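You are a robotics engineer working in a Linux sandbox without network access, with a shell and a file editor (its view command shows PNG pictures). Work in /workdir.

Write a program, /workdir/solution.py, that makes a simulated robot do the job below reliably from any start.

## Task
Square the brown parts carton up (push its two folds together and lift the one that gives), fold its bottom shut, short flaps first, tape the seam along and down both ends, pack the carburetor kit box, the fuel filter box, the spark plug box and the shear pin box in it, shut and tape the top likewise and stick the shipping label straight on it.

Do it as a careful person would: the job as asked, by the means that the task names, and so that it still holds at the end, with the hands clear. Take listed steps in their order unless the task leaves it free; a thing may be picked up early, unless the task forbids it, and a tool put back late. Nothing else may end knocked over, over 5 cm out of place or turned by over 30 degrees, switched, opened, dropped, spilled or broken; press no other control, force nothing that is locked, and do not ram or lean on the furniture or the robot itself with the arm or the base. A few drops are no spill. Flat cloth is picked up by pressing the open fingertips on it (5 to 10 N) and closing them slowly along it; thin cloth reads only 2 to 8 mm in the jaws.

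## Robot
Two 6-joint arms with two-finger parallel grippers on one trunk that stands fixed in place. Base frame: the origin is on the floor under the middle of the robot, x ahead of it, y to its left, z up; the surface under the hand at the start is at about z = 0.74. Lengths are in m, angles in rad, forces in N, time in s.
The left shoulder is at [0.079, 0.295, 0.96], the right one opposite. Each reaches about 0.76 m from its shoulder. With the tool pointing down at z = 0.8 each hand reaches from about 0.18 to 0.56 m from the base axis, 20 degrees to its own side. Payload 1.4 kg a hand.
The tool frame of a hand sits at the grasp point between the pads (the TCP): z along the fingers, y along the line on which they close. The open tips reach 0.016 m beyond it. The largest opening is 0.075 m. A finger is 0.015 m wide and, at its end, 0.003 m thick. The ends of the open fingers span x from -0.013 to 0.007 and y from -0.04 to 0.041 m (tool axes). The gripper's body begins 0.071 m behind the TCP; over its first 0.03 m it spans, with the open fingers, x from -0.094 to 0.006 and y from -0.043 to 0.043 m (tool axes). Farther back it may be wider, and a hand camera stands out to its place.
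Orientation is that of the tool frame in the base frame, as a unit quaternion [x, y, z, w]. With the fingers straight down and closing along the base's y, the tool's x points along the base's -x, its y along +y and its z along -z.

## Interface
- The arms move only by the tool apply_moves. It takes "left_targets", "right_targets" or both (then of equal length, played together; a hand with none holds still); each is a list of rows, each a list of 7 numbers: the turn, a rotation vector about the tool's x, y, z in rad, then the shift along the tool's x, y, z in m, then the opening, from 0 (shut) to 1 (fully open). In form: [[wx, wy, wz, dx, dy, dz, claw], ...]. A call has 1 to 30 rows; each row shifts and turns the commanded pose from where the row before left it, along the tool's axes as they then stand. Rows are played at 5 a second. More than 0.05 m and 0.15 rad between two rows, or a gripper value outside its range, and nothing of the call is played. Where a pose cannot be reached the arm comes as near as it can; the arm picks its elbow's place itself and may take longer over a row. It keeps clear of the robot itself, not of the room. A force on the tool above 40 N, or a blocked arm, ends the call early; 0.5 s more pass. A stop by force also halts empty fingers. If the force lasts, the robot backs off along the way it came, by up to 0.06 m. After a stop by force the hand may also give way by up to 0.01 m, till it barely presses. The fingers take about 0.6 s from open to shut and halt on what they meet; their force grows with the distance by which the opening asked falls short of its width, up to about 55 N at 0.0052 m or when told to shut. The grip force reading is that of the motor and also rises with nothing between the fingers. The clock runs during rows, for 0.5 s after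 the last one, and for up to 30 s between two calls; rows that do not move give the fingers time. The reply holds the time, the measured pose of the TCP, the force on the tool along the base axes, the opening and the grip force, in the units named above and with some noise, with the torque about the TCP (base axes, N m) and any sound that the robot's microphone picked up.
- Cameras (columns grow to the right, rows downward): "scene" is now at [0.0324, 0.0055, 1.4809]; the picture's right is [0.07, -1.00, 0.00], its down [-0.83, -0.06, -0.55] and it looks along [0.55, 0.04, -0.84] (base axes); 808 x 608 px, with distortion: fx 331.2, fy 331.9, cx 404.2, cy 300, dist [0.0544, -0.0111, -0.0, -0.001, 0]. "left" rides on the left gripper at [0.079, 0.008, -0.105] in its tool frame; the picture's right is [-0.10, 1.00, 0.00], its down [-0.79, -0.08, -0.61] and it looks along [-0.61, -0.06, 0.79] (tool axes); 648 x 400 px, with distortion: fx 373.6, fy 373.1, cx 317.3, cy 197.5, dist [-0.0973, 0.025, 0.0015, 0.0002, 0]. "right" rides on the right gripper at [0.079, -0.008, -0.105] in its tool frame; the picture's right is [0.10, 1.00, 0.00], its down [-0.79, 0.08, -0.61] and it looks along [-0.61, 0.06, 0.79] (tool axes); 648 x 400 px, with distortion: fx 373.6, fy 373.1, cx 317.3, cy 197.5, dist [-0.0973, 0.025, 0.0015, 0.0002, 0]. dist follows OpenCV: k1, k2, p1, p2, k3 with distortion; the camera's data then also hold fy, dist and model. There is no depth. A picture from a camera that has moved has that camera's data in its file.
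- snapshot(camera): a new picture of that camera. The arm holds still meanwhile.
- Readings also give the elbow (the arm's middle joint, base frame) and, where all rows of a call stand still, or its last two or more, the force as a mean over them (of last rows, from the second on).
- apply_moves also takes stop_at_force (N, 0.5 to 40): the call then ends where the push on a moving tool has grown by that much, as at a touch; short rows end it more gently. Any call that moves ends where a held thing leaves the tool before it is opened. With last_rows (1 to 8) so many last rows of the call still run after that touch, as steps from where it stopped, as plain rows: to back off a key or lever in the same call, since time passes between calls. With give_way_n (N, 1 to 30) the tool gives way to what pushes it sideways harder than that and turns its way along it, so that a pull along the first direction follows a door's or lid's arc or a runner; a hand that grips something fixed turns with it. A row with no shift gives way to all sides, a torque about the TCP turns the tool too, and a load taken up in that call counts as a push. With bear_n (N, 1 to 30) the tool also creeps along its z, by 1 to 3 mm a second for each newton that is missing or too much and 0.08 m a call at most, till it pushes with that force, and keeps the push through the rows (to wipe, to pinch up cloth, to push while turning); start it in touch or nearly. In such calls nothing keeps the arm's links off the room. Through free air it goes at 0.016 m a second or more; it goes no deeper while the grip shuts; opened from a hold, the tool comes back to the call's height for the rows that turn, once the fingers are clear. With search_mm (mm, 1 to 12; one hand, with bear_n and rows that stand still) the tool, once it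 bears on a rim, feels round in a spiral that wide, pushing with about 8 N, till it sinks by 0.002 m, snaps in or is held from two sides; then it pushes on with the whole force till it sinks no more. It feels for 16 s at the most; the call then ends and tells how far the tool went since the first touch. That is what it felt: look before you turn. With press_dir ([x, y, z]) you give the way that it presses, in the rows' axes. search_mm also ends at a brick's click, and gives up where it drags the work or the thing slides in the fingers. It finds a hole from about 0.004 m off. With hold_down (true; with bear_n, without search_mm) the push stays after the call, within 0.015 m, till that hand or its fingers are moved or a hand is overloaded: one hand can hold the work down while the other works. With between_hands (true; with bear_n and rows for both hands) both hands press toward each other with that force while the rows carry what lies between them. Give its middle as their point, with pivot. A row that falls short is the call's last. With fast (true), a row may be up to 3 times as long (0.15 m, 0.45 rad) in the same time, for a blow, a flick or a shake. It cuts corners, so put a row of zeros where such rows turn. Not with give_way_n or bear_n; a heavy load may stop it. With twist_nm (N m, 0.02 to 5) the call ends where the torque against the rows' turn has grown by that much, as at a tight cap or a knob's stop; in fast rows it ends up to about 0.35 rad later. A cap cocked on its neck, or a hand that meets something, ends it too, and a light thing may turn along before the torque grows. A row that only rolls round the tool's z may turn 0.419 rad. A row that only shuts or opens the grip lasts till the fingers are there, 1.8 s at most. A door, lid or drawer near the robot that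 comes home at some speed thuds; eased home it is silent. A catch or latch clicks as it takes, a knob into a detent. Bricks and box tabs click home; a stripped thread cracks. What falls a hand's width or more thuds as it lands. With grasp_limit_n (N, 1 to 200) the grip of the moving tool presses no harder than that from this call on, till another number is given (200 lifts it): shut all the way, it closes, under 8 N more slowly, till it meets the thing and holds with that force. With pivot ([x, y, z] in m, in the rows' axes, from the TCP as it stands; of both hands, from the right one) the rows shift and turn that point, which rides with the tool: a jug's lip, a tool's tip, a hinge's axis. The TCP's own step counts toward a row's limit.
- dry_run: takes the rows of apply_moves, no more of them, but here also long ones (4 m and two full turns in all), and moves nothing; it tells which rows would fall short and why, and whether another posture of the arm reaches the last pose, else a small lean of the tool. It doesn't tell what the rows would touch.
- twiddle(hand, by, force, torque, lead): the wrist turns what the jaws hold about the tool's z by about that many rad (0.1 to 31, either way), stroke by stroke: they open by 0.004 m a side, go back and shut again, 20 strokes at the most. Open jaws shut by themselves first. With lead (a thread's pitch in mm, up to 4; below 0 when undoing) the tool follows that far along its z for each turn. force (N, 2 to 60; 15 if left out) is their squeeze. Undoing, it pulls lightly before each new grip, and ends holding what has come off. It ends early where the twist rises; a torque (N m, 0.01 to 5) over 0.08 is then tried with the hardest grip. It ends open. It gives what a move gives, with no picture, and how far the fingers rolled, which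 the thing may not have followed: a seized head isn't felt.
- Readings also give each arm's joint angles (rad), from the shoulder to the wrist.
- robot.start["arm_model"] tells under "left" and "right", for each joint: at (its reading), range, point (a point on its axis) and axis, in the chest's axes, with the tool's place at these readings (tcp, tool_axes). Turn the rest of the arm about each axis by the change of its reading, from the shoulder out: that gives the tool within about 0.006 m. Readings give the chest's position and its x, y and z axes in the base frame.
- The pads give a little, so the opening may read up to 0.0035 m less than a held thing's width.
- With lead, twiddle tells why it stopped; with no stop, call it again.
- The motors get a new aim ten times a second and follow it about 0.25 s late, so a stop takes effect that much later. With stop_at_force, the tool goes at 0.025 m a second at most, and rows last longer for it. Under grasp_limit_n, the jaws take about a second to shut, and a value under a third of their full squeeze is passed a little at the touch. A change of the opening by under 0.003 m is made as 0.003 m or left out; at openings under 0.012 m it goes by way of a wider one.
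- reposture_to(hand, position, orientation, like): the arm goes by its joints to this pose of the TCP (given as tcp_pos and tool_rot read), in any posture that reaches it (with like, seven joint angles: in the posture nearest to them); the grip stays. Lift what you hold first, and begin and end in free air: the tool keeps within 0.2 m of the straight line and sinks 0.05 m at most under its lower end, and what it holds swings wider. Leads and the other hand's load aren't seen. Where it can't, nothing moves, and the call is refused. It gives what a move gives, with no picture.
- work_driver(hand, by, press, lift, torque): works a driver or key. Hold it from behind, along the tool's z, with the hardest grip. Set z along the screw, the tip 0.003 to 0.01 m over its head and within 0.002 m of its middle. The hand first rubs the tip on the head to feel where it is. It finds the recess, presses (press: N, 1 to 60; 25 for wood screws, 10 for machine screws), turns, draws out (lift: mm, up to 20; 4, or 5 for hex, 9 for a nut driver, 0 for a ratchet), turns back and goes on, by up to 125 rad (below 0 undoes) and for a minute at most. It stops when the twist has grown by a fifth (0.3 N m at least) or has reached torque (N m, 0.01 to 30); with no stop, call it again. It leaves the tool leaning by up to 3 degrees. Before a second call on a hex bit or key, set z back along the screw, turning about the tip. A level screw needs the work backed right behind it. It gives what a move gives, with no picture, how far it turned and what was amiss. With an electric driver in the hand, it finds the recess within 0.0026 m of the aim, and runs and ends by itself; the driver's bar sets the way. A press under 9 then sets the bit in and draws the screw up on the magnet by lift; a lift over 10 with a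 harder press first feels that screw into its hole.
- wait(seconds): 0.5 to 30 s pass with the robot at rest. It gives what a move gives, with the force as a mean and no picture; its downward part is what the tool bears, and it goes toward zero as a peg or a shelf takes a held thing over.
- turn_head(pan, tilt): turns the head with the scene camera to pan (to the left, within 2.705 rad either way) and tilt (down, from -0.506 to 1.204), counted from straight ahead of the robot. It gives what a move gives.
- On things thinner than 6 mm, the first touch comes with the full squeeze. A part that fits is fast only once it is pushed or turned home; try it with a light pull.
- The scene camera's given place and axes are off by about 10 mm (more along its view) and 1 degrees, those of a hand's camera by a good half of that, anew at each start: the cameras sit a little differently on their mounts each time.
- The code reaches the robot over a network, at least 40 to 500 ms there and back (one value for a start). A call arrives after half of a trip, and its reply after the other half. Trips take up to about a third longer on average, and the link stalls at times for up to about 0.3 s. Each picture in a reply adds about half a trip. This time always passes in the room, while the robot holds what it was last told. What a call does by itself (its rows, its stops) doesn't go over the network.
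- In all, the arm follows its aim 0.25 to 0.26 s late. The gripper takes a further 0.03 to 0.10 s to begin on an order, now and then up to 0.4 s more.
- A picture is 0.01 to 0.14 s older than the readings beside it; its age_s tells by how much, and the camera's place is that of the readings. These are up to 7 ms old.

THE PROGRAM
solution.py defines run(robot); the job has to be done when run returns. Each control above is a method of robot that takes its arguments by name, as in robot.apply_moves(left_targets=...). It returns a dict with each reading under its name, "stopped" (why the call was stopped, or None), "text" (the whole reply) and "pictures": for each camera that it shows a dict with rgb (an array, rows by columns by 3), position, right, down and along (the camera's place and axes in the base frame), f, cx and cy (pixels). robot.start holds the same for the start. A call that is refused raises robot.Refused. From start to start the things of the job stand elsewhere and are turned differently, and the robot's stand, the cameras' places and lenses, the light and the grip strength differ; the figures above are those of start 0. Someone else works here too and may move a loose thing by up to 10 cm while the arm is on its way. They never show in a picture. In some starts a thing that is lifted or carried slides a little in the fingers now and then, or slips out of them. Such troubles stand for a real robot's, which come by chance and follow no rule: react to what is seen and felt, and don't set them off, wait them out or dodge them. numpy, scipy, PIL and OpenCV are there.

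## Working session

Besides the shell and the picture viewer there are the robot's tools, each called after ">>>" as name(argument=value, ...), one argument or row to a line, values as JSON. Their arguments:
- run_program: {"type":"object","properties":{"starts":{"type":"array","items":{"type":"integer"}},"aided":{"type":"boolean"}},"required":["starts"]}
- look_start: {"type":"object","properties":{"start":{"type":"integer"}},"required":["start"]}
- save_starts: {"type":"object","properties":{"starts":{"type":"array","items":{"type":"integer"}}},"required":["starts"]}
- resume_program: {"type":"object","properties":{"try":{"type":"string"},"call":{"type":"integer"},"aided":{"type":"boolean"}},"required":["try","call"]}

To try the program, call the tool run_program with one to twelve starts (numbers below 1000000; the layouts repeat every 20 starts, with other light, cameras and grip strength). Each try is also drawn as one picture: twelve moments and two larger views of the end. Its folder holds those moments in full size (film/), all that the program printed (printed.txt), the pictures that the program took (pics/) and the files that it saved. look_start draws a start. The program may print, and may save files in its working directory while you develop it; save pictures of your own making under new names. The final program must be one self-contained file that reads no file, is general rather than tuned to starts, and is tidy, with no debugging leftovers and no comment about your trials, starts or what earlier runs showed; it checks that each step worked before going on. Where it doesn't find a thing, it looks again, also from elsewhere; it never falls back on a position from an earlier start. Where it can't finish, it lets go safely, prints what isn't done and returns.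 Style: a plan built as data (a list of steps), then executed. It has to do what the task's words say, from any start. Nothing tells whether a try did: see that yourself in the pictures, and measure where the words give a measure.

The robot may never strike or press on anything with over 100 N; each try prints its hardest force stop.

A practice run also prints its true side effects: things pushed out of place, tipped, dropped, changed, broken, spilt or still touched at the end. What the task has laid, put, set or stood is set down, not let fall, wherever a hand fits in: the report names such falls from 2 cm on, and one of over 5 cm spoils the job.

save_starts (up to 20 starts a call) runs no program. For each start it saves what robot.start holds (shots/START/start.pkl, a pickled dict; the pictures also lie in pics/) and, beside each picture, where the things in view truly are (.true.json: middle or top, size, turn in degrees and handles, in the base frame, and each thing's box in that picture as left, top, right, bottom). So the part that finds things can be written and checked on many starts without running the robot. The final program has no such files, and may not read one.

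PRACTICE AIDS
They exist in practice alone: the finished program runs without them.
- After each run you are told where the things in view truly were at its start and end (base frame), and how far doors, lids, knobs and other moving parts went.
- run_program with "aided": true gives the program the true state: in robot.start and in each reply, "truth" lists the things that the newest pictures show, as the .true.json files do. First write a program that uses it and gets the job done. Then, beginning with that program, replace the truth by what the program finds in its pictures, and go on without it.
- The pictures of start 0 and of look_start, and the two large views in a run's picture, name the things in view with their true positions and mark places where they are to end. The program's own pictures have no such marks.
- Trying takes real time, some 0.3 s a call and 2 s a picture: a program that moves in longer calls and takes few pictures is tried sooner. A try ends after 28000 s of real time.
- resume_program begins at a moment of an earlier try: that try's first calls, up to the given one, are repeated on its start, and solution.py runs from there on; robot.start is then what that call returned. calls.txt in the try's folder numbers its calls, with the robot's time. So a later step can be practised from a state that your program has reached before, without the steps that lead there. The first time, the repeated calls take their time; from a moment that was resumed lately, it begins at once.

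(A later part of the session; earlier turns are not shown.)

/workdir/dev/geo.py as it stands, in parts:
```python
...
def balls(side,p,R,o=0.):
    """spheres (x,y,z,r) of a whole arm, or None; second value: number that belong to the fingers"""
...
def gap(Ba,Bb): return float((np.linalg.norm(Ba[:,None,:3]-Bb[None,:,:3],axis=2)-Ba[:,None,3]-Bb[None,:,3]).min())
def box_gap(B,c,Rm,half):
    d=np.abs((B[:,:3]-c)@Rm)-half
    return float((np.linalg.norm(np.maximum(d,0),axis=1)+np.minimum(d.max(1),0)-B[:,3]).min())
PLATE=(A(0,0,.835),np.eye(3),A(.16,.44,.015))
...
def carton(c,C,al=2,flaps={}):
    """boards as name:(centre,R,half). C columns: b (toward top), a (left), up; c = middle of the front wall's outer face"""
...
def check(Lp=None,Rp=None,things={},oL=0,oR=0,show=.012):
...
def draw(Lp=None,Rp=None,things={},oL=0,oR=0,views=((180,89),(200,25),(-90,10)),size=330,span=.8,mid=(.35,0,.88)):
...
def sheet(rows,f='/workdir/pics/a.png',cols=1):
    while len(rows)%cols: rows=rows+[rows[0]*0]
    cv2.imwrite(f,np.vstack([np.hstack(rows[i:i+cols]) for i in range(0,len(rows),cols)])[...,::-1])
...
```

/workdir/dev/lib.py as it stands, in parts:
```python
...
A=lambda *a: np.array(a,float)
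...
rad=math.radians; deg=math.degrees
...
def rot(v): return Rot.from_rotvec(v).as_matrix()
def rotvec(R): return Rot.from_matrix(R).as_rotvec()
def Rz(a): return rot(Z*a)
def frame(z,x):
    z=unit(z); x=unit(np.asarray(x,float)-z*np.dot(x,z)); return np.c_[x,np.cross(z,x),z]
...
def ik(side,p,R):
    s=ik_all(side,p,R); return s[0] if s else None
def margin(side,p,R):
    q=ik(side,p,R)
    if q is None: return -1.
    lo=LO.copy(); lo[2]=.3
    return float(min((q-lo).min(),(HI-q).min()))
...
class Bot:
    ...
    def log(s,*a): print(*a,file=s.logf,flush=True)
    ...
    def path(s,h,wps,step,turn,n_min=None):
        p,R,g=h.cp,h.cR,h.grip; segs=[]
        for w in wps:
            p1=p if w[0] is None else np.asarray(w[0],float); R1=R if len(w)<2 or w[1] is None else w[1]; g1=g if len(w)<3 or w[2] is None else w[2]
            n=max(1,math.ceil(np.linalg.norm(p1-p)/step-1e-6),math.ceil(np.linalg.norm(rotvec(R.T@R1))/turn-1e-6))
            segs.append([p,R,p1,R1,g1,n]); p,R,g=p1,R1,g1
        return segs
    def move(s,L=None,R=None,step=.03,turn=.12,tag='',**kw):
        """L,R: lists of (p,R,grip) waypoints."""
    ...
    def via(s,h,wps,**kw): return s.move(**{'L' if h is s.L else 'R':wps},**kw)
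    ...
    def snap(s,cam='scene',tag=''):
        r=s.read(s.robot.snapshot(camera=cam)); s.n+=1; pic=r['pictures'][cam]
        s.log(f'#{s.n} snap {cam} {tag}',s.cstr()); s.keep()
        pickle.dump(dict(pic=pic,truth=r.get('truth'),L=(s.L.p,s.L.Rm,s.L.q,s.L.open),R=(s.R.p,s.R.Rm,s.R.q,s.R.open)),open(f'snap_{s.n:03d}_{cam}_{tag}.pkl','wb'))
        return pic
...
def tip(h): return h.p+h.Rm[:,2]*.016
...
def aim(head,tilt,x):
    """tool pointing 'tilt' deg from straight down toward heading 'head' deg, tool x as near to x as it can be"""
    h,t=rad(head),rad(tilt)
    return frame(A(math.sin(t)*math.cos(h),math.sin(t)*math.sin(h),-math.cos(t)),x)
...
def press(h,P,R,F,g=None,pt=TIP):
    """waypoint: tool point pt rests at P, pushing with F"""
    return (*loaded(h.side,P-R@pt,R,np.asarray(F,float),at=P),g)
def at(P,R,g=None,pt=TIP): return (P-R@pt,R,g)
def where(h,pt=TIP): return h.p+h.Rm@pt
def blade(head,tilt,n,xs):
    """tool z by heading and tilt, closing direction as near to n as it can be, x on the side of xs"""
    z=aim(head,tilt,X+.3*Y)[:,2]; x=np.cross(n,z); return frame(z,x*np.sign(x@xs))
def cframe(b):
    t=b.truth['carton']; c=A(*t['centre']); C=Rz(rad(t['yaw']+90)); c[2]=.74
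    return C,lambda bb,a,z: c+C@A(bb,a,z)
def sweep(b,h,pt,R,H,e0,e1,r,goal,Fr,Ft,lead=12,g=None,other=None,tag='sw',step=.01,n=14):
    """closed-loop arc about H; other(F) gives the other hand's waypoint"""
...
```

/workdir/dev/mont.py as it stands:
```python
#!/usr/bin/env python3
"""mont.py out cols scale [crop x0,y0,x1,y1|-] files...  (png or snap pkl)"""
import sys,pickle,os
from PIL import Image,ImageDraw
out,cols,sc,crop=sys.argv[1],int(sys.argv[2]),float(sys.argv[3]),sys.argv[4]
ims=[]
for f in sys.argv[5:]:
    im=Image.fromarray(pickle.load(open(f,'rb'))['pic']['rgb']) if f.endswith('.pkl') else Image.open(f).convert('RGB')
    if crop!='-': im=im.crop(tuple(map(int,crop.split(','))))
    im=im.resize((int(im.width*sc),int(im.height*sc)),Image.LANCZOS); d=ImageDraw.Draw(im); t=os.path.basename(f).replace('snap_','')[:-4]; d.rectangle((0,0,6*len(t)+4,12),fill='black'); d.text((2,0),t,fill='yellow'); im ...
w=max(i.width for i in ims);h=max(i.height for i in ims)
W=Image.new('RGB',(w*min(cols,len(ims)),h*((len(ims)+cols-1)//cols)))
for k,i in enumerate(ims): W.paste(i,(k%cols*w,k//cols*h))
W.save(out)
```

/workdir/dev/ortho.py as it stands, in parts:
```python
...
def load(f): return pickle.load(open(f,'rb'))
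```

View /workdir/start0/pics/000_scene.png

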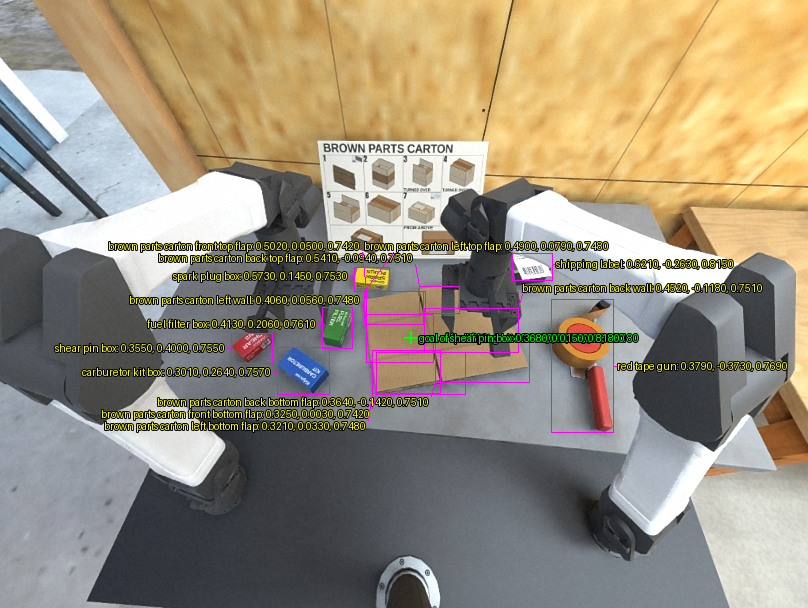

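```bash
cd /workdir
python3 - <<'E'
import json
for t in json.load(open('shots/8/pics/000_scene.true.json')): print(str(t)[:260])
E
cat runs/026_start8/solution.py; cut -c1-170 runs/026_start8/log.txt | head -30
```

```text
time_s
things
import sys; sys.path.insert(0,'/workdir/dev')
from geo import *
def run(robot):
    b=Bot(robot); L,R=b.L,b.R
    C,W=cframe(b)
    RL=C@aim(-100,42,-X); RR=C@blade(15,28,A(.906,0,.42),-Y)
    pt=A(0,-.0375*np.sign(RR[0,1]),.016); a0=-.15; P=W(-.0,-.13,0)
    b.move(R=[at(W(-.15,-.25,.1),RR,1,pt),at(W(-.15,-.25,.1),RR,1,pt),at(W(-.16,a0,.03),RR,1,pt)],L=[at(P+A(0,.03,.1),RL,0),at(P+Z*.03,RL),at(P+Z*.03,RL)])
    b.move(R=[at(W(-.16,a0,-.012),RR,1,pt),at(W(-.16,a0,-.010),RR,1,pt)],L=[at(P+Z*.003,RL),press(L,P+Z*.012,RL,(0,0,-18))],step=.01,tag='down')
    z0=where(R,pt)[2]-.74; PL=tip(L)
    b.move(R=[at(W(-.135,a0,z0-.005),RR,1,pt),press(R,W(-.135,a0,z0),RR,C@A(6,0,-3),1,pt)],L=[press(L,PL,RL,(0,0,-18)),press(L,PL,RL,C@A(-4,0,-18))],step=.006,tag='slide')
    b0=(C.T@(where(R,pt)-W(0,0,0)))[0]; b.log(z0,b0); H=W(b0+.075,a0,z0)
    ok=sweep(b,R,pt,RR,H,-C[:,0],Z,.075,88,4,6.5,lead=12,g=1,other=lambda F:press(L,PL,RL,A(-.6*F[0],-.6*F[1],-18)))
    b.snap('right')
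    b.move(R=[at(W(-.10,a0,.08),RR,1,pt),at(W(-.14,a0,.09),RR,1,pt),at(W(-.15,-.22,.14),RR,1,pt)],L=[press(L,PL,RL,(0,0,-18))],step=.015)
    b.snap('scene'); C,W=cframe(b)
    if b.truth['carton back bottom flap']['now']>-30: return
    RP=C@blade(30,42,X+.4*Z,-Y); Q=W(-.092,-.15,0)
    b.via(R,[at(W(-.14,-.19,.12),RP,0),at(W(-.128,-.155,.03),RP,0)],tag='pin')
    b.via(R,[at(Q+Z*.015,RP),at(Q,RP),press(R,Q+Z*.004,RP,(0,0,-18))],step=.01,tag='pin')
    PR=tip(R); RL2=C@blade(-90,38,A(0,-.87,.5),-X); pl=A(0,-.0375*np.sign(RL2[:,1]@A(0,-.87,.5)),.016)
    b.via(L,[at(PL+Z*.01,RL),at(PL+A(0,.05,.08),RL),at(W(-.04,.135,.06),RL2,1,pl),at(W(-.04,.135,.03),RL2,1,pl)],tag='over')
    b.snap('scene')
    b.via(L,[at(W(-.04,.135,-.012),RL2,1,pl),at(W(-.04,.135,-.010),RL2,1,pl)],step=.01,tag='down')
    z0=where(L,pl)[2]-.74
    b.via(L,[at(W(-.04,.11,z0-.005),RL2,1,pl),press(L,W(-.04,.11,z0),RL2,C@A(0,-6,-3),1,pl)],step=.006,tag='slide')
    b.snap('left')
    a1=(C.T@(where(L,pl)-W(0,0,0)))[1]; b.log(z0,a1); H=W(-.04,a1-.21,z0)
    sweep(b,L,pl,RL2,H,C[:,1],Z,.21,30,5,4,lead=6,g=1,other=lambda F:press(R,PR,RP,A(-.6*F[0],-.6*F[1],-18)),n=7)
    b.snap('scene')
resumed /workdir/runs/018_start8/state.pkl 8.1 8.2 0.0008
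#1  L 430,-41,784 e-2,2,2 F-5,3,2 o0 R 295,-82,800 e-1,-5,-1 F-1,-3,1 o74   | C[430,76,742]y-90t0 lw2.0
#2 down L 431,-42,770 e26,-49,91 F3,-2,19 o0 R 298,-75,777 e2,1,16 F-5,-2,16 o74   | C[431,73,745]y-90t2 lw2.0
#3 slide L 428,-43,771 e51,-51,85 F2,0,18 o0 R 329,-75,782 e-16,-4,-7 F-6,-2,2 o75   | C[431,73,745]y-90t2 lw2.0
0.0053866242770521655 -0.1261292449456251
#4 sw L 429,-43,771 e45,-51,85 F5,-2,18 o0 R 334,-78,797 e-36,-17,-34 F-6,-1,-6 o75   | C[429,72,745]y-89t2 bbf-10 lw2.0
    felt [4.8 0.4 5.4] 6.5 16 74
#5 sw L 428,-44,770 e49,-52,85 F6,-2,17 o0 R 338,-83,807 e-40,-21,-39 F-6,-1,-7 o75   | C[427,70,745]y-87t2 bbf-18 lw2.0
    felt [4.6 0.7 7. ] 6.5 25 73
#6 sw L 429,-45,771 e53,-53,85 F3,0,19 o0 R 343,-84,816 e-43,-22,-41 F-9,-2,-6 o75   | C[426,70,745]y-87t2 bbf-26 lw2.0
    felt [5.5 0.8 6. ] 6.5 32 73
#7 sw L 429,-45,770 e54,-53,85 F4,-1,17 o0 R 347,-85,822 e-45,-21,-42 F-8,-2,-4 o75   | C[426,70,745]y-86t2 bbf-31 lw2.0
    felt [6.2 0.8 5.3] 6.5 38 74
#8 sw L 429,-45,770 e55,-53,85 F1,1,19 o0 R 352,-86,828 e-47,-21,-40 F-10,-2,-5 o75   | C[425,70,745]y-86t2 bbf-36 lw2.0
    felt [7.  0.9 3.4] 6.5 44 74
#9 sw L 428,-44,770 e54,-52,84 F6,-2,17 o0 R 354,-86,830 e-49,-20,-40 F-10,0,-2 o75   | C[425,70,745]y-86t2 bbf-40 lw2.0
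    felt [7.8 0.8 1.7] 6.5 46 75
#10 sw L 428,-44,770 e58,-53,84 F6,-2,18 o0 R 366,-84,838 e-45,-19,-39 F-8,-1,-1 o75   | C[425,70,745]y-86t2 bbf-52 lw2.0
    felt [7.8 1.2 1.7] 7.5 58 73
#11 sw L 428,-44,770 e58,-53,84 F6,-1,17 o0 R 390,-83,852 e-32,-16,-27 F-7,-4,-2 o75   | C[425,70,745]y-86t2 bbf-76 lw2.0
    felt [4.7 0.8 1.8] 7.5 80 75
#12 sw L 429,-45,771 e57,-53,85 F2,0,18 o0 R 414,-82,854 e-26,-10,-16 F-8,-5,0 o75   | C[425,70,745]y-86t2 bbf-96 lw2.0
    felt [ 4.7  0.5 -1.3] 7.5 98 77
#13 snap right  C[425,70,745]y-86t2 bbf-96 lw2.0
#14  L 433,-43,771 e28,-50,85 F-1,0,18 o0 R 309,-145,912 e3,1,0 F2,4,0 o74   | C[425,70,745]y-86t2 bbf-47 lw2.0
#15 snap scene  C[425,70,745]y-86t2 bbf-47 lw2.0
#16 pin R 298,-102,782 e-1,-2,1 F-2,-1,4 o0   | C[425,70,745]y-86t2 bbf-47 lw2.0
#17 pin R 331,-92,759 e71,59,59 F-5,0,23 o0   | C[425,70,745]y-86t2 bbf-49 lw2.0
#18 over L 382,182,808 e5,-1,3 F-1,0,2 o75   | C[425,70,745]y-86t2 bbf-49 lw2.0
#19 snap scene  C[425,70,745]y-86t2 bbf-49 lw2.0
```

```bash
cd /workdir; python3 dev/mont.py pics/a.png 4 0.5 - shots/{0,1,2,3,4,5,6,7,8,9,10,11,12,13,14,15,16,17,18,19}/pics/000_scene.png
```

```text
(no output)
```

View /workdir/pics/a.png

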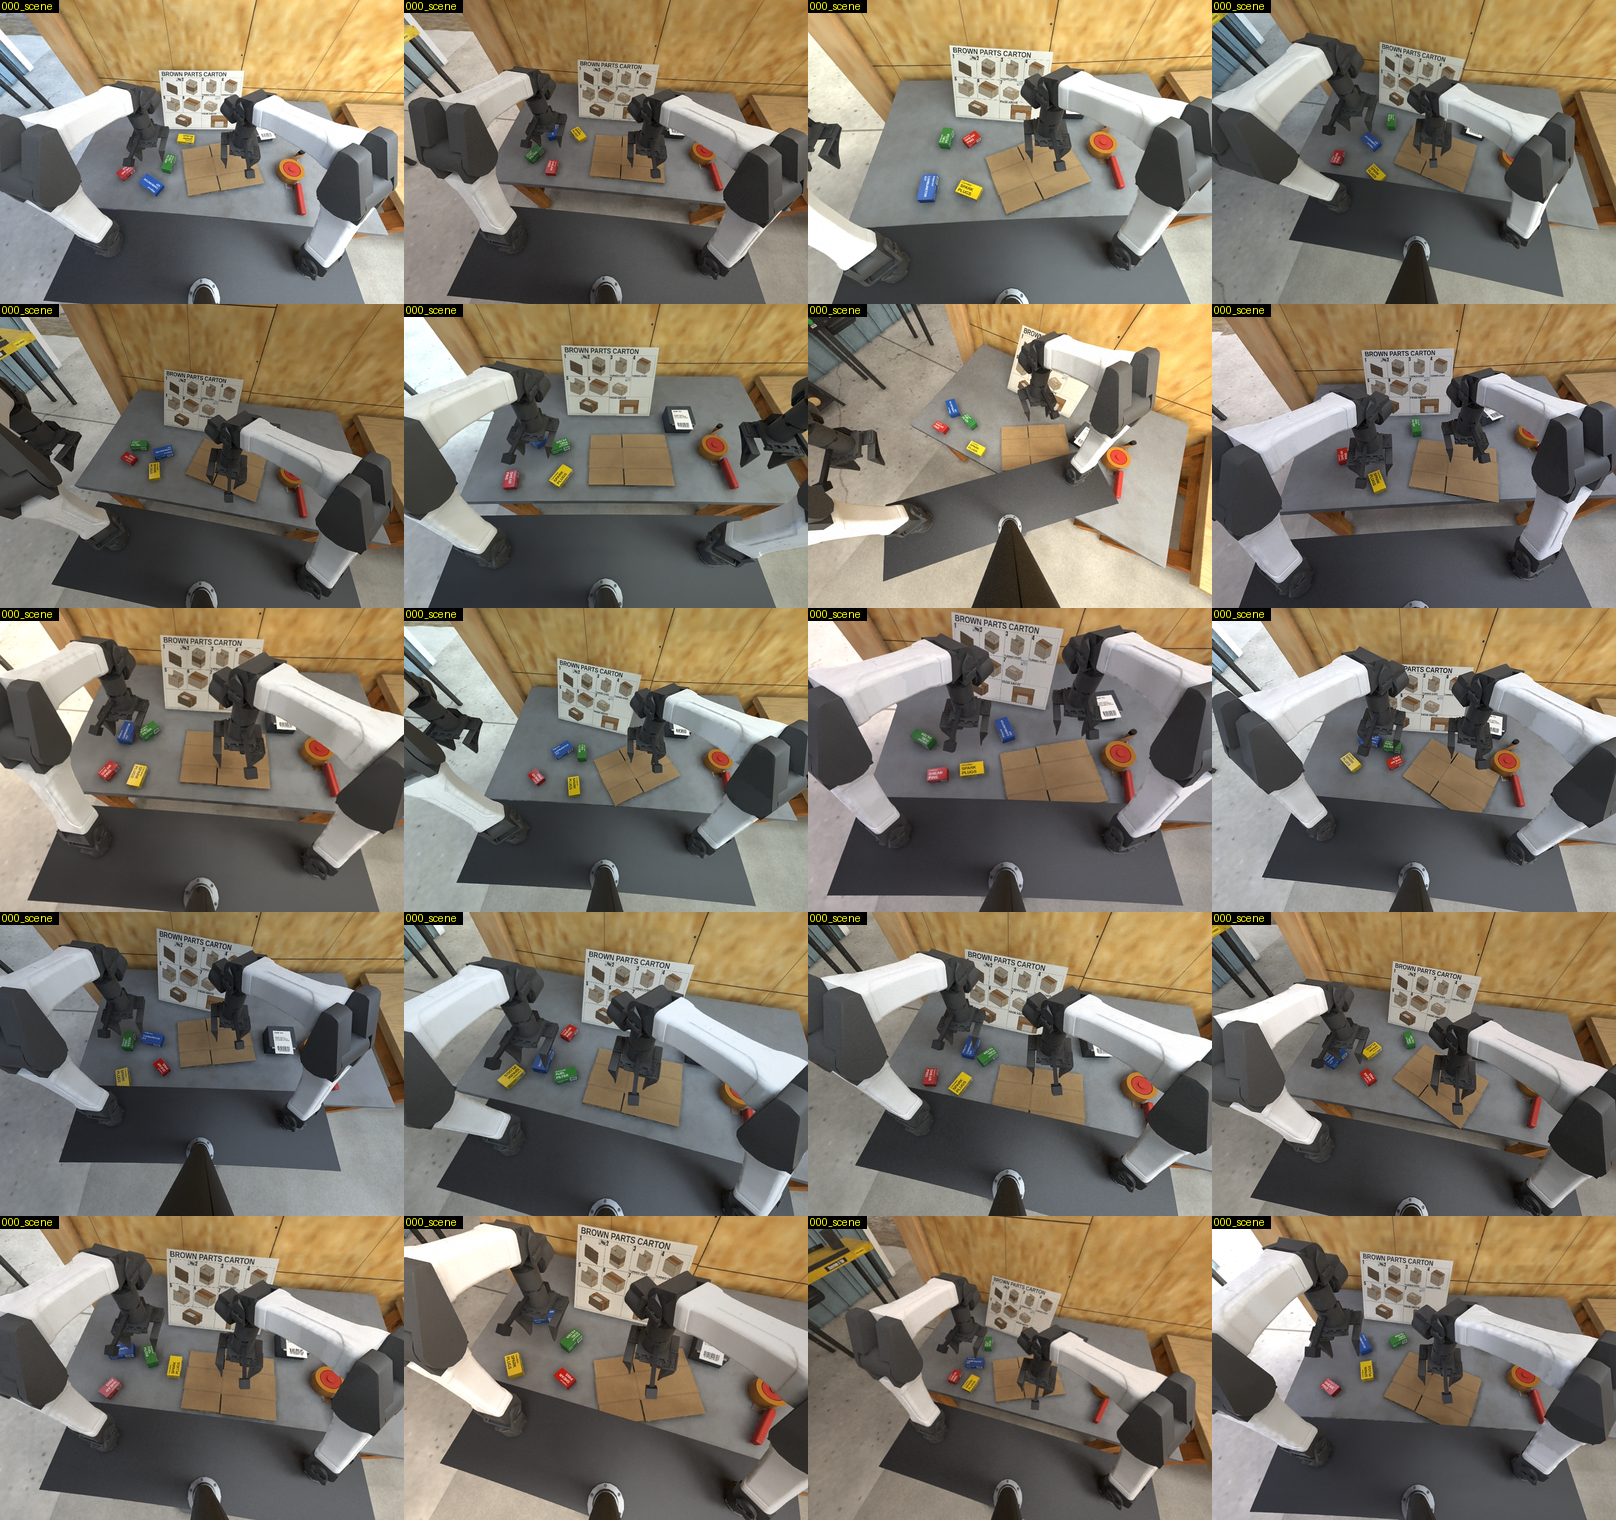

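```bash
cd /workdir; cat >> dev/geo.py <<'E'

T=.0037
def back_frame_tool(H,B,beta,s=.095,d=.032):
    """tool pinching the back bottom flap. H: bottom end of hinge p3; B: columns b,a,n of the back wall; s: distance from p3"""
    be=rad(beta); z=B[:,0]*math.cos(be)-B[:,2]*math.sin(be); R=frame(z,-B[:,1])
    return H-B[:,1]*s-z*(.075-d+.016),R
def held(H,B,al,beta):
    """boards of the carton whose back wall is at H,B"""
    a=rad(al); p3=A(-.053,.105-.15*math.cos(a),T+.15*math.sin(a))
    return carton(H-B@p3,B,al,{'bb':-beta})
def corners(boards):
    return np.array([c+Rm@(h*A(i,j,0)) for c,Rm,h in boards.values() for i in(-1,1) for j in(-1,1)])
E
cat > /tmp/t1.py <<'E'
import sys; sys.path.insert(0,'/workdir/dev')
from geo import *
import itertools
res=[]
be=29
for th,h,hx,hy,hz,r0 in itertools.product((45,60,75),(15,30,45),(.30,.35,.40),(-.1,-.05,0,.05),(.98,1.02,1.06),(0,20,40)):
    B0=Rz(rad(h))@rot(Y*rad(90-th))@rot(X*rad(-r0)); H=A(hx,hy,hz); m=9; lo=9; far=0; pg=9
    for ro in range(0,177,22):
        B=B0@rot(X*rad(ro)); p,R=back_frame_tool(H,B,be)
        m=min(m,margin(-1,p,R))
        if m<.05: break
        P=corners(held(H,B,2+ro,be)); lo=min(lo,P[:,2].min()); far=max(far,(P[:,0]-(P[:,2]-.74)*.35).max())
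        pg=min(pg,box_gap(np.c_[P,np.zeros(len(P))],*PLATE))
    if m>=.05: res.append((round(m,2),round(lo,3),round(far,3),round(pg,3),th,h,hx,hy,hz,r0))
res=[r for r in res if r[1]>.76 and r[3]>.02]
for r in sorted(res)[::-1][:25]: print(r)
E
python3 /tmp/t1.py | sed 's/np.float64//g'
```

```text
(0.34, (0.784), (0.559), 0.054, 60, 30, 0.4, 0, 1.06, 0)
(0.33, (0.784), (0.509), 0.031, 60, 30, 0.35, 0.05, 1.06, 0)
(0.31, (0.784), (0.559), 0.054, 60, 30, 0.4, 0.05, 1.06, 0)
(0.3, (0.784), (0.577), 0.034, 60, 45, 0.4, 0.05, 1.06, 0)
(0.3, (0.784), (0.525), 0.07, 60, 15, 0.4, 0, 1.06, 0)
(0.29, (0.784), (0.577), 0.034, 60, 45, 0.4, 0, 1.06, 0)
(0.28, (0.784), (0.525), 0.07, 60, 15, 0.4, -0.05, 1.06, 0)
(0.28, (0.784), (0.475), 0.048, 60, 15, 0.35, 0, 1.06, 0)
(0.25, (0.784), (0.509), 0.031, 60, 30, 0.35, 0, 1.06, 0)
(0.23, (0.784), (0.525), 0.07, 60, 15, 0.4, 0.05, 1.06, 0)
(0.23, (0.784), (0.475), 0.048, 60, 15, 0.35, 0.05, 1.06, 0)
(0.22, (0.784), (0.559), 0.054, 60, 30, 0.4, -0.05, 1.06, 0)
(0.21, (0.784), (0.475), 0.048, 60, 15, 0.35, -0.05, 1.06, 0)
(0.19, (0.784), (0.525), 0.07, 60, 15, 0.4, -0.1, 1.06, 0)
(0.17, (0.784), (0.577), 0.034, 60, 45, 0.4, -0.05, 1.06, 0)
(0.14, (0.784), (0.559), 0.054, 60, 30, 0.4, -0.1, 1.06, 0)
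(0.14, (0.784), (0.509), 0.031, 60, 30, 0.35, -0.05, 1.06, 0)
(0.12, (0.784), (0.475), 0.048, 60, 15, 0.35, -0.1, 1.06, 0)
(0.07, (0.784), (0.509), 0.031, 60, 30, 0.35, -0.1, 1.06, 0)
```

```bash
cd /workdir; cat > /tmp/t2.py <<'E'
import sys; sys.path.insert(0,'/workdir/dev')
from geo import *
from scipy.optimize import differential_evolution, minimize
be=29
def poses(v,u):
    th0,th1,h0,h1,x0,x1,y0,y1,z0,z1,zm,r0,r1,lh0,lh1,lt0,lt1,lr=v
    I=lambda a,b:a+(b-a)*u
    B0=Rz(rad(I(h0,h1)))@rot(Y*rad(90-I(th0,th1)))@rot(X*rad(-I(r0,r1))); H=A(I(x0,x1),I(y0,y1),I(z0,z1)+zm*4*u*(1-u))
    B=B0@rot(X*rad(176*u)); Rp=back_frame_tool(H,B,be)
    RL=aim(I(lh0,lh1),I(lt0,lt1),-Z+.01*X)@Rz(rad(lr))
    Lp=at(H+B0@A(.03,.105,.005),RL)[:2]
    return Lp,Rp,held(H,B,2+176*u,be),B0
def score(v,show=False):
    s=[]
    for u in np.linspace(0,1,5):
        Lp,Rp,bd,B0=poses(v,u); P=corners(bd)
        mL,mR=margin(1,*Lp),margin(-1,*Rp)
        if min(mL,mR)<=-1: return 5
        BL,nf=balls(1,*Lp); BR,_=balls(-1,*Rp)
        t=[mL/.4,mR/.4,(P[:,2].min()-.76)/.03,(.56-(P[:,0]-(P[:,2]-.74)*.3).max())/.04,box_gap(np.c_[P,np.zeros(len(P))],*PLATE)/.045,
           gap(BL[::2],BR[::2])/.06,min(box_gap(BL[nf:],*b) for b in bd.values())/.02,(-Lp[1][:,2]@B0[:,2]-.4)/.15]
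        if show: print(np.round(t,2))
        s+=t
    s=np.array(s); return np.log(np.exp(-6*s).sum())/6
bounds=[(20,80),(20,80),(-20,60),(-20,60),(.3,.45),(.3,.45),(-.12,.1),(-.12,.1),(.85,1.1),(.85,1.1),(-.02,.15),(-30,40),(-20,70),(-140,-20),(-140,-20),(10,80),(10,80),(-100,100)]
best=[]
for v0 in ([60,60,15,15,.4,.4,0,0,1.0,1.0,.05,0,10,-60,-60,45,45,0],[45,30,15,45,.4,.4,0,0,.92,.95,.08,0,20,-80,-80,35,45,60]):
    lo,hi=np.array(bounds).T; f=lambda w:score(lo+(hi-lo)*w)
    r=minimize(f,(np.array(v0)-lo)/(hi-lo),bounds=[(0,1)]*len(lo),method='L-BFGS-B',options=dict(maxiter=60,eps=1e-3))
    v=lo+(hi-lo)*r.x; print(r.fun,list(np.round(v,3).tolist())); score(v,True); best.append((r.fun,v))
v=min(best,key=lambda x:x[0])[1]
sheet([draw(*poses(v,u)[:3],size=260,mid=(.35,0,.95)) for u in (0,.33,.66,1)],cols=2)
E
time python3 /tmp/t2.py
```

```text
-1.1966246732860495 [78.902, 52.883, 7.05, 49.607, 0.315, 0.45, -0.067, 0.007, 0.965, 1.1, 0.112, 11.446, 19.476, -56.851, -64.758, 44.251, 67.561, -42.491]
[2.14 1.91 4.49 2.64 2.45 2.27 3.02 2.37]
[2.2  1.97 4.28 1.98 3.24 2.89 3.46 2.11]
[1.95 2.32 2.93 2.95 2.38 2.86 3.47 2.06]
[2.15 1.96 3.08 2.96 2.04 2.08 3.58 2.23]
[1.85 1.75 4.07 2.34 1.85 1.23 2.41 2.56]
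-1.1940189691874765 [78.061, 48.226, 4.137, 49.217, 0.318, 0.45, -0.063, -0.044, 0.953, 1.1, 0.101, 13.591, 12.403, -71.518, -72.913, 50.178, 64.247, -50.102]
[2.08 1.83 3.84 2.7  2.27 2.51 3.41 2.3 ]
[2.22 2.   3.55 2.01 2.93 2.93 3.39 2.11]
[1.97 2.22 2.35 3.06 2.17 2.86 3.42 2.1 ]
[1.94 1.83 3.18 2.87 1.91 2.08 3.52 2.28]
[1.85 1.78 4.98 2.4  2.1  1.23 2.5  2.61]
real	0m38.998s
user	0m46.858s
sys	0m0.064s
```

View /workdir/pics/a.png

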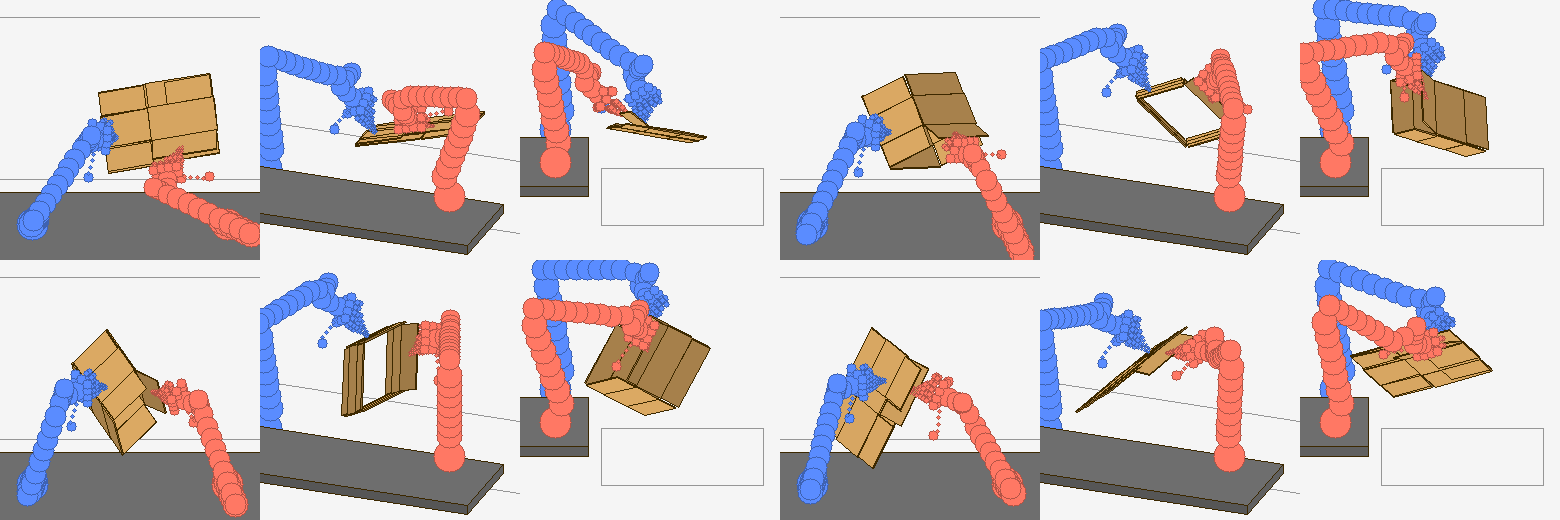

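```bash
cd /workdir; cat >> dev/geo.py <<'E'
def twist(u,be,push=0.):
    I=lambda a,b:a+(b-a)*u
    B0=Rz(rad(I(5,50)))@rot(Y*rad(90-I(82,56)))@rot(X*rad(-I(12,16))); H=A(I(.33,.45),I(-.06,-.01),I(.96,1.09)+.4*u*(1-u))
    B=B0@rot(X*rad(176*u)); RL=aim(I(-62,-68),I(46,66),-Z+.01*X)@Rz(rad(-45))
    return at(H+B0@A(.035,.105,.005-push),RL,0),(*back_frame_tool(H,B,be),0),H,B,B0
def slerp(Ra,Rb,t): return Ra@rot(rotvec(Ra.T@Rb)*t)
def stand_pose(c,sig,z=.74):
    """H,B of the back wall for a tube standing bottom up at c with seam heading sig"""
    a=Rz(rad(sig))@X; B=np.c_[-Z,a,np.cross(-Z,a)]
    return A(c[0],c[1],z+.181)+B[:,2]*.075+a*.105,B
E
cat > /tmp/t3.py <<'E'
import sys; sys.path.insert(0,'/workdir/dev')
from geo import *
be=36
for u in np.linspace(0,1,5):
    Lp,Rp,H,B,B0=twist(u,be); bd=held(H,B,2+176*u,be); P=corners(bd)
    print(check(Lp,Rp,{k:v for k,v in bd.items() if k!='bb'}),P[:,2].min().round(3),(P[:,0]-(P[:,2]-.74)*.3).max().round(3))
H1,B1=stand_pose((.41,.02),-35,.77); print(H1,B1)
for t in np.linspace(0,1,5):
    Hh=H+(H1-H)*t; Bb=slerp(B,B1,t); Rp=back_frame_tool(Hh,Bb,be); bd=held(Hh,Bb,90,be);P=corners(bd)
    print(check(None,Rp,{}),ik(-1,*Rp).round(2),P[:,2].min().round(3),(P[:,0]-(P[:,2]-.74)*.3).max().round(3))
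H1,B1=stand_pose((.40,.0),-35,.74)
for b_ in (20,10,0,-10): print(b_,check(None,back_frame_tool(H1,B1,b_)))
E
python3 /tmp/t3.py; head -c 900 shots/8/pics/000_scene.true.json
```

```text
L m0.91 pl137 tb110 left(f):2 | R m0.71 pl180 tb110 | LR131 0.898 0.461
L m0.92 pl223 tb110 left(f):1 | R m0.80 pl261 tb110 | LR181 0.88 0.499
L m0.81 pl263 tb110 left(f):1 | R m0.74 pl214 tb110 | LR175 0.834 0.464
L m0.80 pl257 tb110 left(f):1 | R m0.59 pl168 tb110 | LR126 0.845 0.452
L m0.72 pl208 tb110 left(f):2 | R m0.49 pl176 tb110 | LR76 0.892 0.47
[ 0.453  -0.1017  0.951 ] [[-0.      0.8192 -0.5736]
 [-0.     -0.5736 -0.8192]
 [-1.      0.      0.    ]]
R m0.49 pl176 tb110 [ 0.45 -0.12  2.56 -0.88  0.94  1.29] 0.929 0.47
R m0.58 pl194 tb110 [ 0.42 -0.26  2.48 -0.37  0.98  1.2 ] 0.877 0.484
R m0.73 pl214 tb110 [ 0.41 -0.27  2.33  0.05  1.06  1.14] 0.833 0.511
R m0.90 pl230 tb110 [ 0.4  -0.19  2.15  0.39  1.15  1.11] 0.797 0.526
R m0.87 pl237 tb110 [ 0.41 -0.04  1.96  0.67  1.26  1.11] 0.77 0.529
20 R m0.59 pl221 tb110
10 R m0.34 pl225 tb110
0 R m0.09 pl230 tb110
-10 R m-0.23 pl233 tb110
{"time_s": 0.0, "things": [{"name": "brown parts carton", "centre": [0.43, 0.015, 0.742], "size": [0.21, 0.106, 0.004], "yaw": -90.0, "tilt": 0, "foot_top_z": [0.74, 0.743]}, {"name": "carburetor kit box", "centre": [0.516, 0.378, 0.757], "size": [0.1, 0.054, 0.034], "yaw": -5.0, "tilt": 0, "foot_top_z": [0.74, 0.774], "box": [233, 226, 271, 274]}, {"name": "brown parts carton inside", "top": [0.383, 0.015, 0.818], "size": [0.198, 0.138], "yaw": -90.0}, {"name": "fuel filter box", "centre": [0.53, 0.284, 0.761], "size": [0.085, 0.042, 0.042], "yaw": -42.0, "tilt": 0, "foot_top_z": [0.74, 0.782], "box": [279, 225, 320, 268]}, {"name": "spark plug box", "centre": [0.313, 0.286, 0.753], "size": [0.088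, 0.05, 0.026], "yaw": 172.0, "tilt": 0, "foot_top_z": [0.74, 0.766], "box": [252, 312, 296, 362]}, {"name": "shear pin box", "centre": [0.327, 0.404, 0.755], "size": [0.07, 0.045, 0.03], "yaw"
```

```bash
cd /workdir; cat > dev/stages.py <<'E'
from geo import *
class Abort(Exception): pass
def ok(b):
    r=b.last
    if r.get('stopped') or any('hand out of reach' in k for k in r): raise Abort()
def raise_flap(b):
    L,R=b.L,b.R; C,W=cframe(b)
    RL=C@aim(-100,42,-X); RR=C@blade(15,28,A(.906,0,.42),-Y)
    pt=A(0,-.0375*np.sign(RR[0,1]),.016); a0=-.15; P=W(.02,-.14,0)
    b.move(R=[at(W(-.15,-.25,.1),RR,1,pt),at(W(-.15,-.25,.1),RR,1,pt),at(W(-.16,a0,.03),RR,1,pt)],L=[at(P+A(0,.03,.1),RL,0),at(P+Z*.03,RL),at(P+Z*.03,RL)]); ok(b)
    b.move(R=[at(W(-.16,a0,-.012),RR,1,pt),at(W(-.16,a0,-.010),RR,1,pt)],L=[at(P+Z*.003,RL),press(L,P+Z*.012,RL,(0,0,-18))],step=.01,tag='down'); ok(b)
    z0=where(R,pt)[2]-.74; PL=tip(L)
    b.move(R=[at(W(-.135,a0,z0-.005),RR,1,pt),press(R,W(-.135,a0,z0),RR,C@A(6,0,-3),1,pt)],L=[press(L,PL,RL,(0,0,-18)),press(L,PL,RL,C@A(-4,0,-18))],step=.006,tag='slide'); ok(b)
    b0=(C.T@(where(R,pt)-W(0,0,0)))[0]; H=W(b0+.075,a0,z0)
    sweep(b,R,pt,RR,H,-C[:,0],Z,.075,72,4,7,lead=12,g=1,other=lambda F:press(L,PL,RL,A(-.6*F[0],-.6*F[1],-18)))
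    b.move(R=[at(W(-.11,a0,.06),RR,1,pt),at(W(-.15,a0,.05),RR,1,pt)],L=[press(L,PL,RL,(0,0,-10)),at(PL+Z*.01,RL)],step=.015); ok(b)
    b.via(L,[at(W(0,.06,.15),RL)]); b.snap('scene')
def pinch(b):
    L,R=b.L,b.R; C,W=cframe(b)
    H=W(-.053,-.045,.009); p,Rm=back_frame_tool(H,C,46)
    b.via(R,[(p-Rm[:,2]*.055,Rm,.85)]); ok(b); b.snap('right')
    b.via(R,[(p,Rm,.85)],step=.01); ok(b); b.snap('right')
    b.via(R,[(p,Rm,0)]); ok(b); b.snap('right')
def open_up(b,be=36):
    L,R=b.L,b.R
    Lp,Rp,H,B,B0=twist(0,be,-.05)
    b.move(L=[(Lp[0]+A(0,.08,.03),Lp[1],0),Lp],R=[(R.cp+Z*.08,R.cR,0),Rp]); ok(b); b.snap('scene')
    for us in ((0,.1,.2,.3),(.4,.5,.6),(.7,.8,.9),(1,),):
        tw=[twist(u,be,.015*u) for u in us]
        b.move(L=[t[0] for t in tw],R=[t[1] for t in tw],step=.02,tag='twist'); ok(b); b.snap('scene')
    t=twist(1,be,.04); b.move(L=[t[0]],R=[t[1]],step=.01,tag='twist'); ok(b); b.snap('scene')
def let_go(b,be=36):
    Lp,Rp,H,B,B0=twist(1,be)
    b.via(b.L,[at(H+B0@rot(X*rad(k))@A(.035,.105,.005),Lp[1],0) for k in (20,40)]+[(Lp[0]+A(-.03,.15,.15),Lp[1],0)],step=.02); ok(b); b.snap('scene')
E
cat > solution.py <<'E'
import sys; sys.path.insert(0,'/workdir/dev')
from stages import *
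def run(robot):
    b=Bot(robot)
    try:
        raise_flap(b); pinch(b); open_up(b)
    except Abort: b.snap('scene')
E
python3 - <<'E'
import sys; sys.path.insert(0,'/workdir/dev')
from stages import *
c=A(.425,.07,.74);C=Rz(rad(4)); W=lambda b,a,z:c+C@A(b,a,z)
p,Rm=back_frame_tool(W(-.053,-.045,.009),C,46); print(p,check(None,(p,Rm),oR=.064),check(None,(p-Rm[:,2]*.055,Rm),oR=.064))
E
```

```text
[ 0.341  -0.0762  0.7914] R m0.68 pl56 tb76 R m0.64 pl45 tb110
```

>>> resume_program(
  try="018_start8",
  call=5,
  aided=true,
)

```text
start 8: the program ran to its end; ended at 50 s after 31 calls; force stops 0; side effects: parcel is still touched; parcel left is still touched; parcel back bottom is still touched; parcel left bottom is still touched; picture: runs/033_start8/film.png
truly, at the start (base frame, m): brown parts carton middle [0.43, 0.015, 0.742], turned -90.0 degrees; carburetor kit box middle [0.516, 0.378, 0.757], turned -5.0 degrees; brown parts carton inside top [0.383, 0.015, 0.818], turned -90.0 degrees; fuel filter box middle [0.53, 0.284, 0.761], turned -42.0 degrees; spark plug box middle [0.313, 0.286, 0.753], turned 172.0 degrees; shear pin box middle [0.327, 0.404, 0.755], turned -26.0 degrees; shipping label middle [0.6, -0.305, 0.815], turned -90.0 degrees; brown parts carton back bottom flap middle [0.339, -0.135, 0.751], turned to 0.0 degrees (shut 90.0, open 0.0); brown parts carton front bottom flap middle [0.339, 0.015, 0.742], turned to 0.0 degrees (shut 90.0, open 0.0); brown parts carton left bottom flap middle [0.343, 0.045, 0.748], turned to 0.0 degrees (shut 90.0, open 0.0); brown parts carton back wall middle [0.43, -0.135, 0.751], turned to 178.0 degrees (shut 90.0, open 0.0); brown parts carton left wall middle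 [0.43, 0.045, 0.748], turned to 2.0 degrees (shut 90.0, open 0.0); brown parts carton left top flap middle [0.517, 0.045, 0.748], turned to 0.0 degrees (shut 90.0, open 0.0); brown parts carton back top flap middle [0.521, -0.135, 0.751], turned to 0.0 degrees (shut 90.0, open 0.0); brown parts carton front top flap middle [0.521, 0.015, 0.742], turned to 0.0 degrees (shut 90.0, open 0.0)
truly, at the end (base frame, m): brown parts carton middle [0.295, 0.172, 0.998], turned 158.0 degrees; carburetor kit box middle [0.516, 0.378, 0.757], turned -5.0 degrees; brown parts carton inside top [0.264, 0.088, 0.985], turned 158.0 degrees; fuel filter box middle [0.53, 0.284, 0.761], turned -42.0 degrees; spark plug box middle [0.313, 0.286, 0.753], turned 172.0 degrees; shear pin box middle [0.327, 0.404, 0.755], turned -26.0 degrees; shipping label middle [0.6, -0.305, 0.815], turned -90.0 degrees; brown parts carton back bottom flap middle [0.336, -0.014, 1.001], turned to -38.7 degrees (shut 90.0, open 0.0); brown parts carton left wall middle [0.43, 0.071, 1.0], turned to 135.0 degrees (shut 90.0, open 0.0); brown parts carton left bottom flap middle [0.395, 0.025, 1.066], turned to 0.1 degrees (shut 90.0, open 0.0); brown parts carton back wall middle [0.374, 0.048, 0.954], turned to 45.0 degrees (shut 90.0, open 0.0); brown parts carton left top flap middle [0.466, 0.118, 0.935], turned to -1.1 degrees (shut 90.0, open 0.0); brown parts carton back top flap middle [0.41, 0.096, 0.885], turned to -1.1 degrees (shut 90.0, open 0.0); brown parts carton front bottom flap middle [0.259, 0.123, 1.066], turned to 0.0 degrees (shut 90.0, open 0.0); brown parts carton right bottom flap middle [0.203, 0.102, 1.017], turned to 0.1 degrees (shut 90.0, open 0.0); brown parts carton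 front top flap middle [0.332, 0.219, 0.929], turned to 1.2 degrees (shut 90.0, open 0.0)
truly, parts that move: brown parts carton back bottom flap turns from 90 (shut) to 0 (open) degrees: 0 at the start, -65.1 to 0.2 on the way, -38.7 at the end; brown parts carton front bottom flap turns from 90 (shut) to 0 (open) degrees: 0 at the start, 0 to 0 on the way, 0 at the end; brown parts carton left bottom flap turns from 90 (shut) to 0 (open) degrees: 0 at the start, 0 to 0.1 on the way, 0.1 at the end; brown parts carton back wall turns from 90 (shut) to 0 (open) degrees: 178 at the start, 45 to 178 on the way, 45 at the end; brown parts carton left wall turns from 90 (shut) to 0 (open) degrees: 2 at the start, 2 to 135 on the way, 135 at the end; brown parts carton left top flap turns from 90 (shut) to 0 (open) degrees: 0 at the start, -1.4 to 0 on the way, -1.1 at the end; brown parts carton back top flap turns from 90 (shut) to 0 (open) degrees: 0 at the start, -1.6 to 0 on the way, -1.1 at the end; brown parts carton front top flap turns from 90 (shut) to 0 (open) degrees: 0 at the start, 0 to 1.9 on the way, 1.2 at the end
```

```bash
cd /workdir; D=$(dev/last); grep -v felt $D/log.txt | cut -c1-200 | tail -20; python3 dev/mont.py pics/a.png 4 0.5 - $D/pics/*.png; ls $D/pics | head -30
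```

```text
#12  L 431,148,894 e-1,2,-8 F-3,0,-2 o0   | C[427,70,742]y-87t0 bbf-30 lw2.0
#13 snap scene  C[427,70,742]y-87t0 bbf-30 lw2.0
#14  R 304,-76,834 e2,1,3 F0,-1,4 o63   | C[427,70,742]y-87t0 bbf-30 lw2.0
#15 snap right  C[427,70,742]y-87t0 bbf-30 lw2.0
#16  R 339,-77,794 e-1,-2,2 F-2,-3,2 o63   | C[427,70,742]y-87t0 bbf-30 lw2.0
#17 snap right  C[427,70,742]y-87t0 bbf-30 lw2.0
#18  R 347,-73,800 e6,2,8 F-1,0,2 o3   | C[428,79,743]y-84t1 bbf-45 lw2.0
#19 snap right  C[428,79,743]y-84t1 bbf-45 lw2.0
#20  L 354,68,1002 e0,1,4 F-1,1,0 o0 R 295,-153,1013 e-3,-4,-7 F1,3,0 o3   | C[345,-19,893]y-78t30 bbf-24 lw4.7
#21 snap scene  C[345,-19,893]y-78t30 bbf-24 lw4.7
#22 twist L 363,72,1062 e9,0,1 F1,-2,-4 o0 R 329,-158,1043 e-15,-6,-20 F-4,2,-4 o3   | C[332,26,1035]y-82t63 bbf-7.4 lw11
#23 snap scene  C[332,26,1035]y-82t63 bbf-7.4 lw11
#24 twist L 383,80,1119 e23,2,18 F4,0,4 o0 R 332,-106,1037 e-18,-5,-28 F-3,-2,-1 o3   | C[259,61,1080]y-150t107 bbf-3.7 lw69
#25 snap scene  C[259,61,1080]y-150t107 bbf-3.7 lw69
#26 twist L 386,78,1089 e16,2,18 F4,1,4 o0 R 332,-40,1038 e-8,-3,-28 F-1,-2,-2 o3   | C[280,151,1001]y163t126 bbf-40 lw135
#27 snap scene  C[280,151,1001]y163t126 bbf-40 lw135
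#28 twist L 401,80,1068 e26,7,23 F3,2,4 o0 R 329,-21,1026 e-12,-3,-36 F-2,-6,0 o3   | C[294,175,1015]y158t130 bbf-40 lw135
#29 snap scene  C[294,175,1015]y158t130 bbf-40 lw135
#30 twist L 400,74,1052 e30,17,27 F4,10,7 o0 R 330,-24,1015 e-12,-6,-48 F-3,-8,-2 o3   | C[295,172,998]y158t129 bbf-39 lw135
#31 snap scene  C[295,172,998]y158t129 bbf-39 lw135
006_scene.json
006_scene.png
023_scene.json
023_scene.png
025_right.json
025_right.png
027_right.json
027_right.png
029_right.json
029_right.png
032_scene.json
032_scene.png
034_scene.json
034_scene.png
036_scene.json
036_scene.png
038_scene.json
038_scene.png
040_scene.json
040_scene.png
042_scene.json
042_scene.png
```

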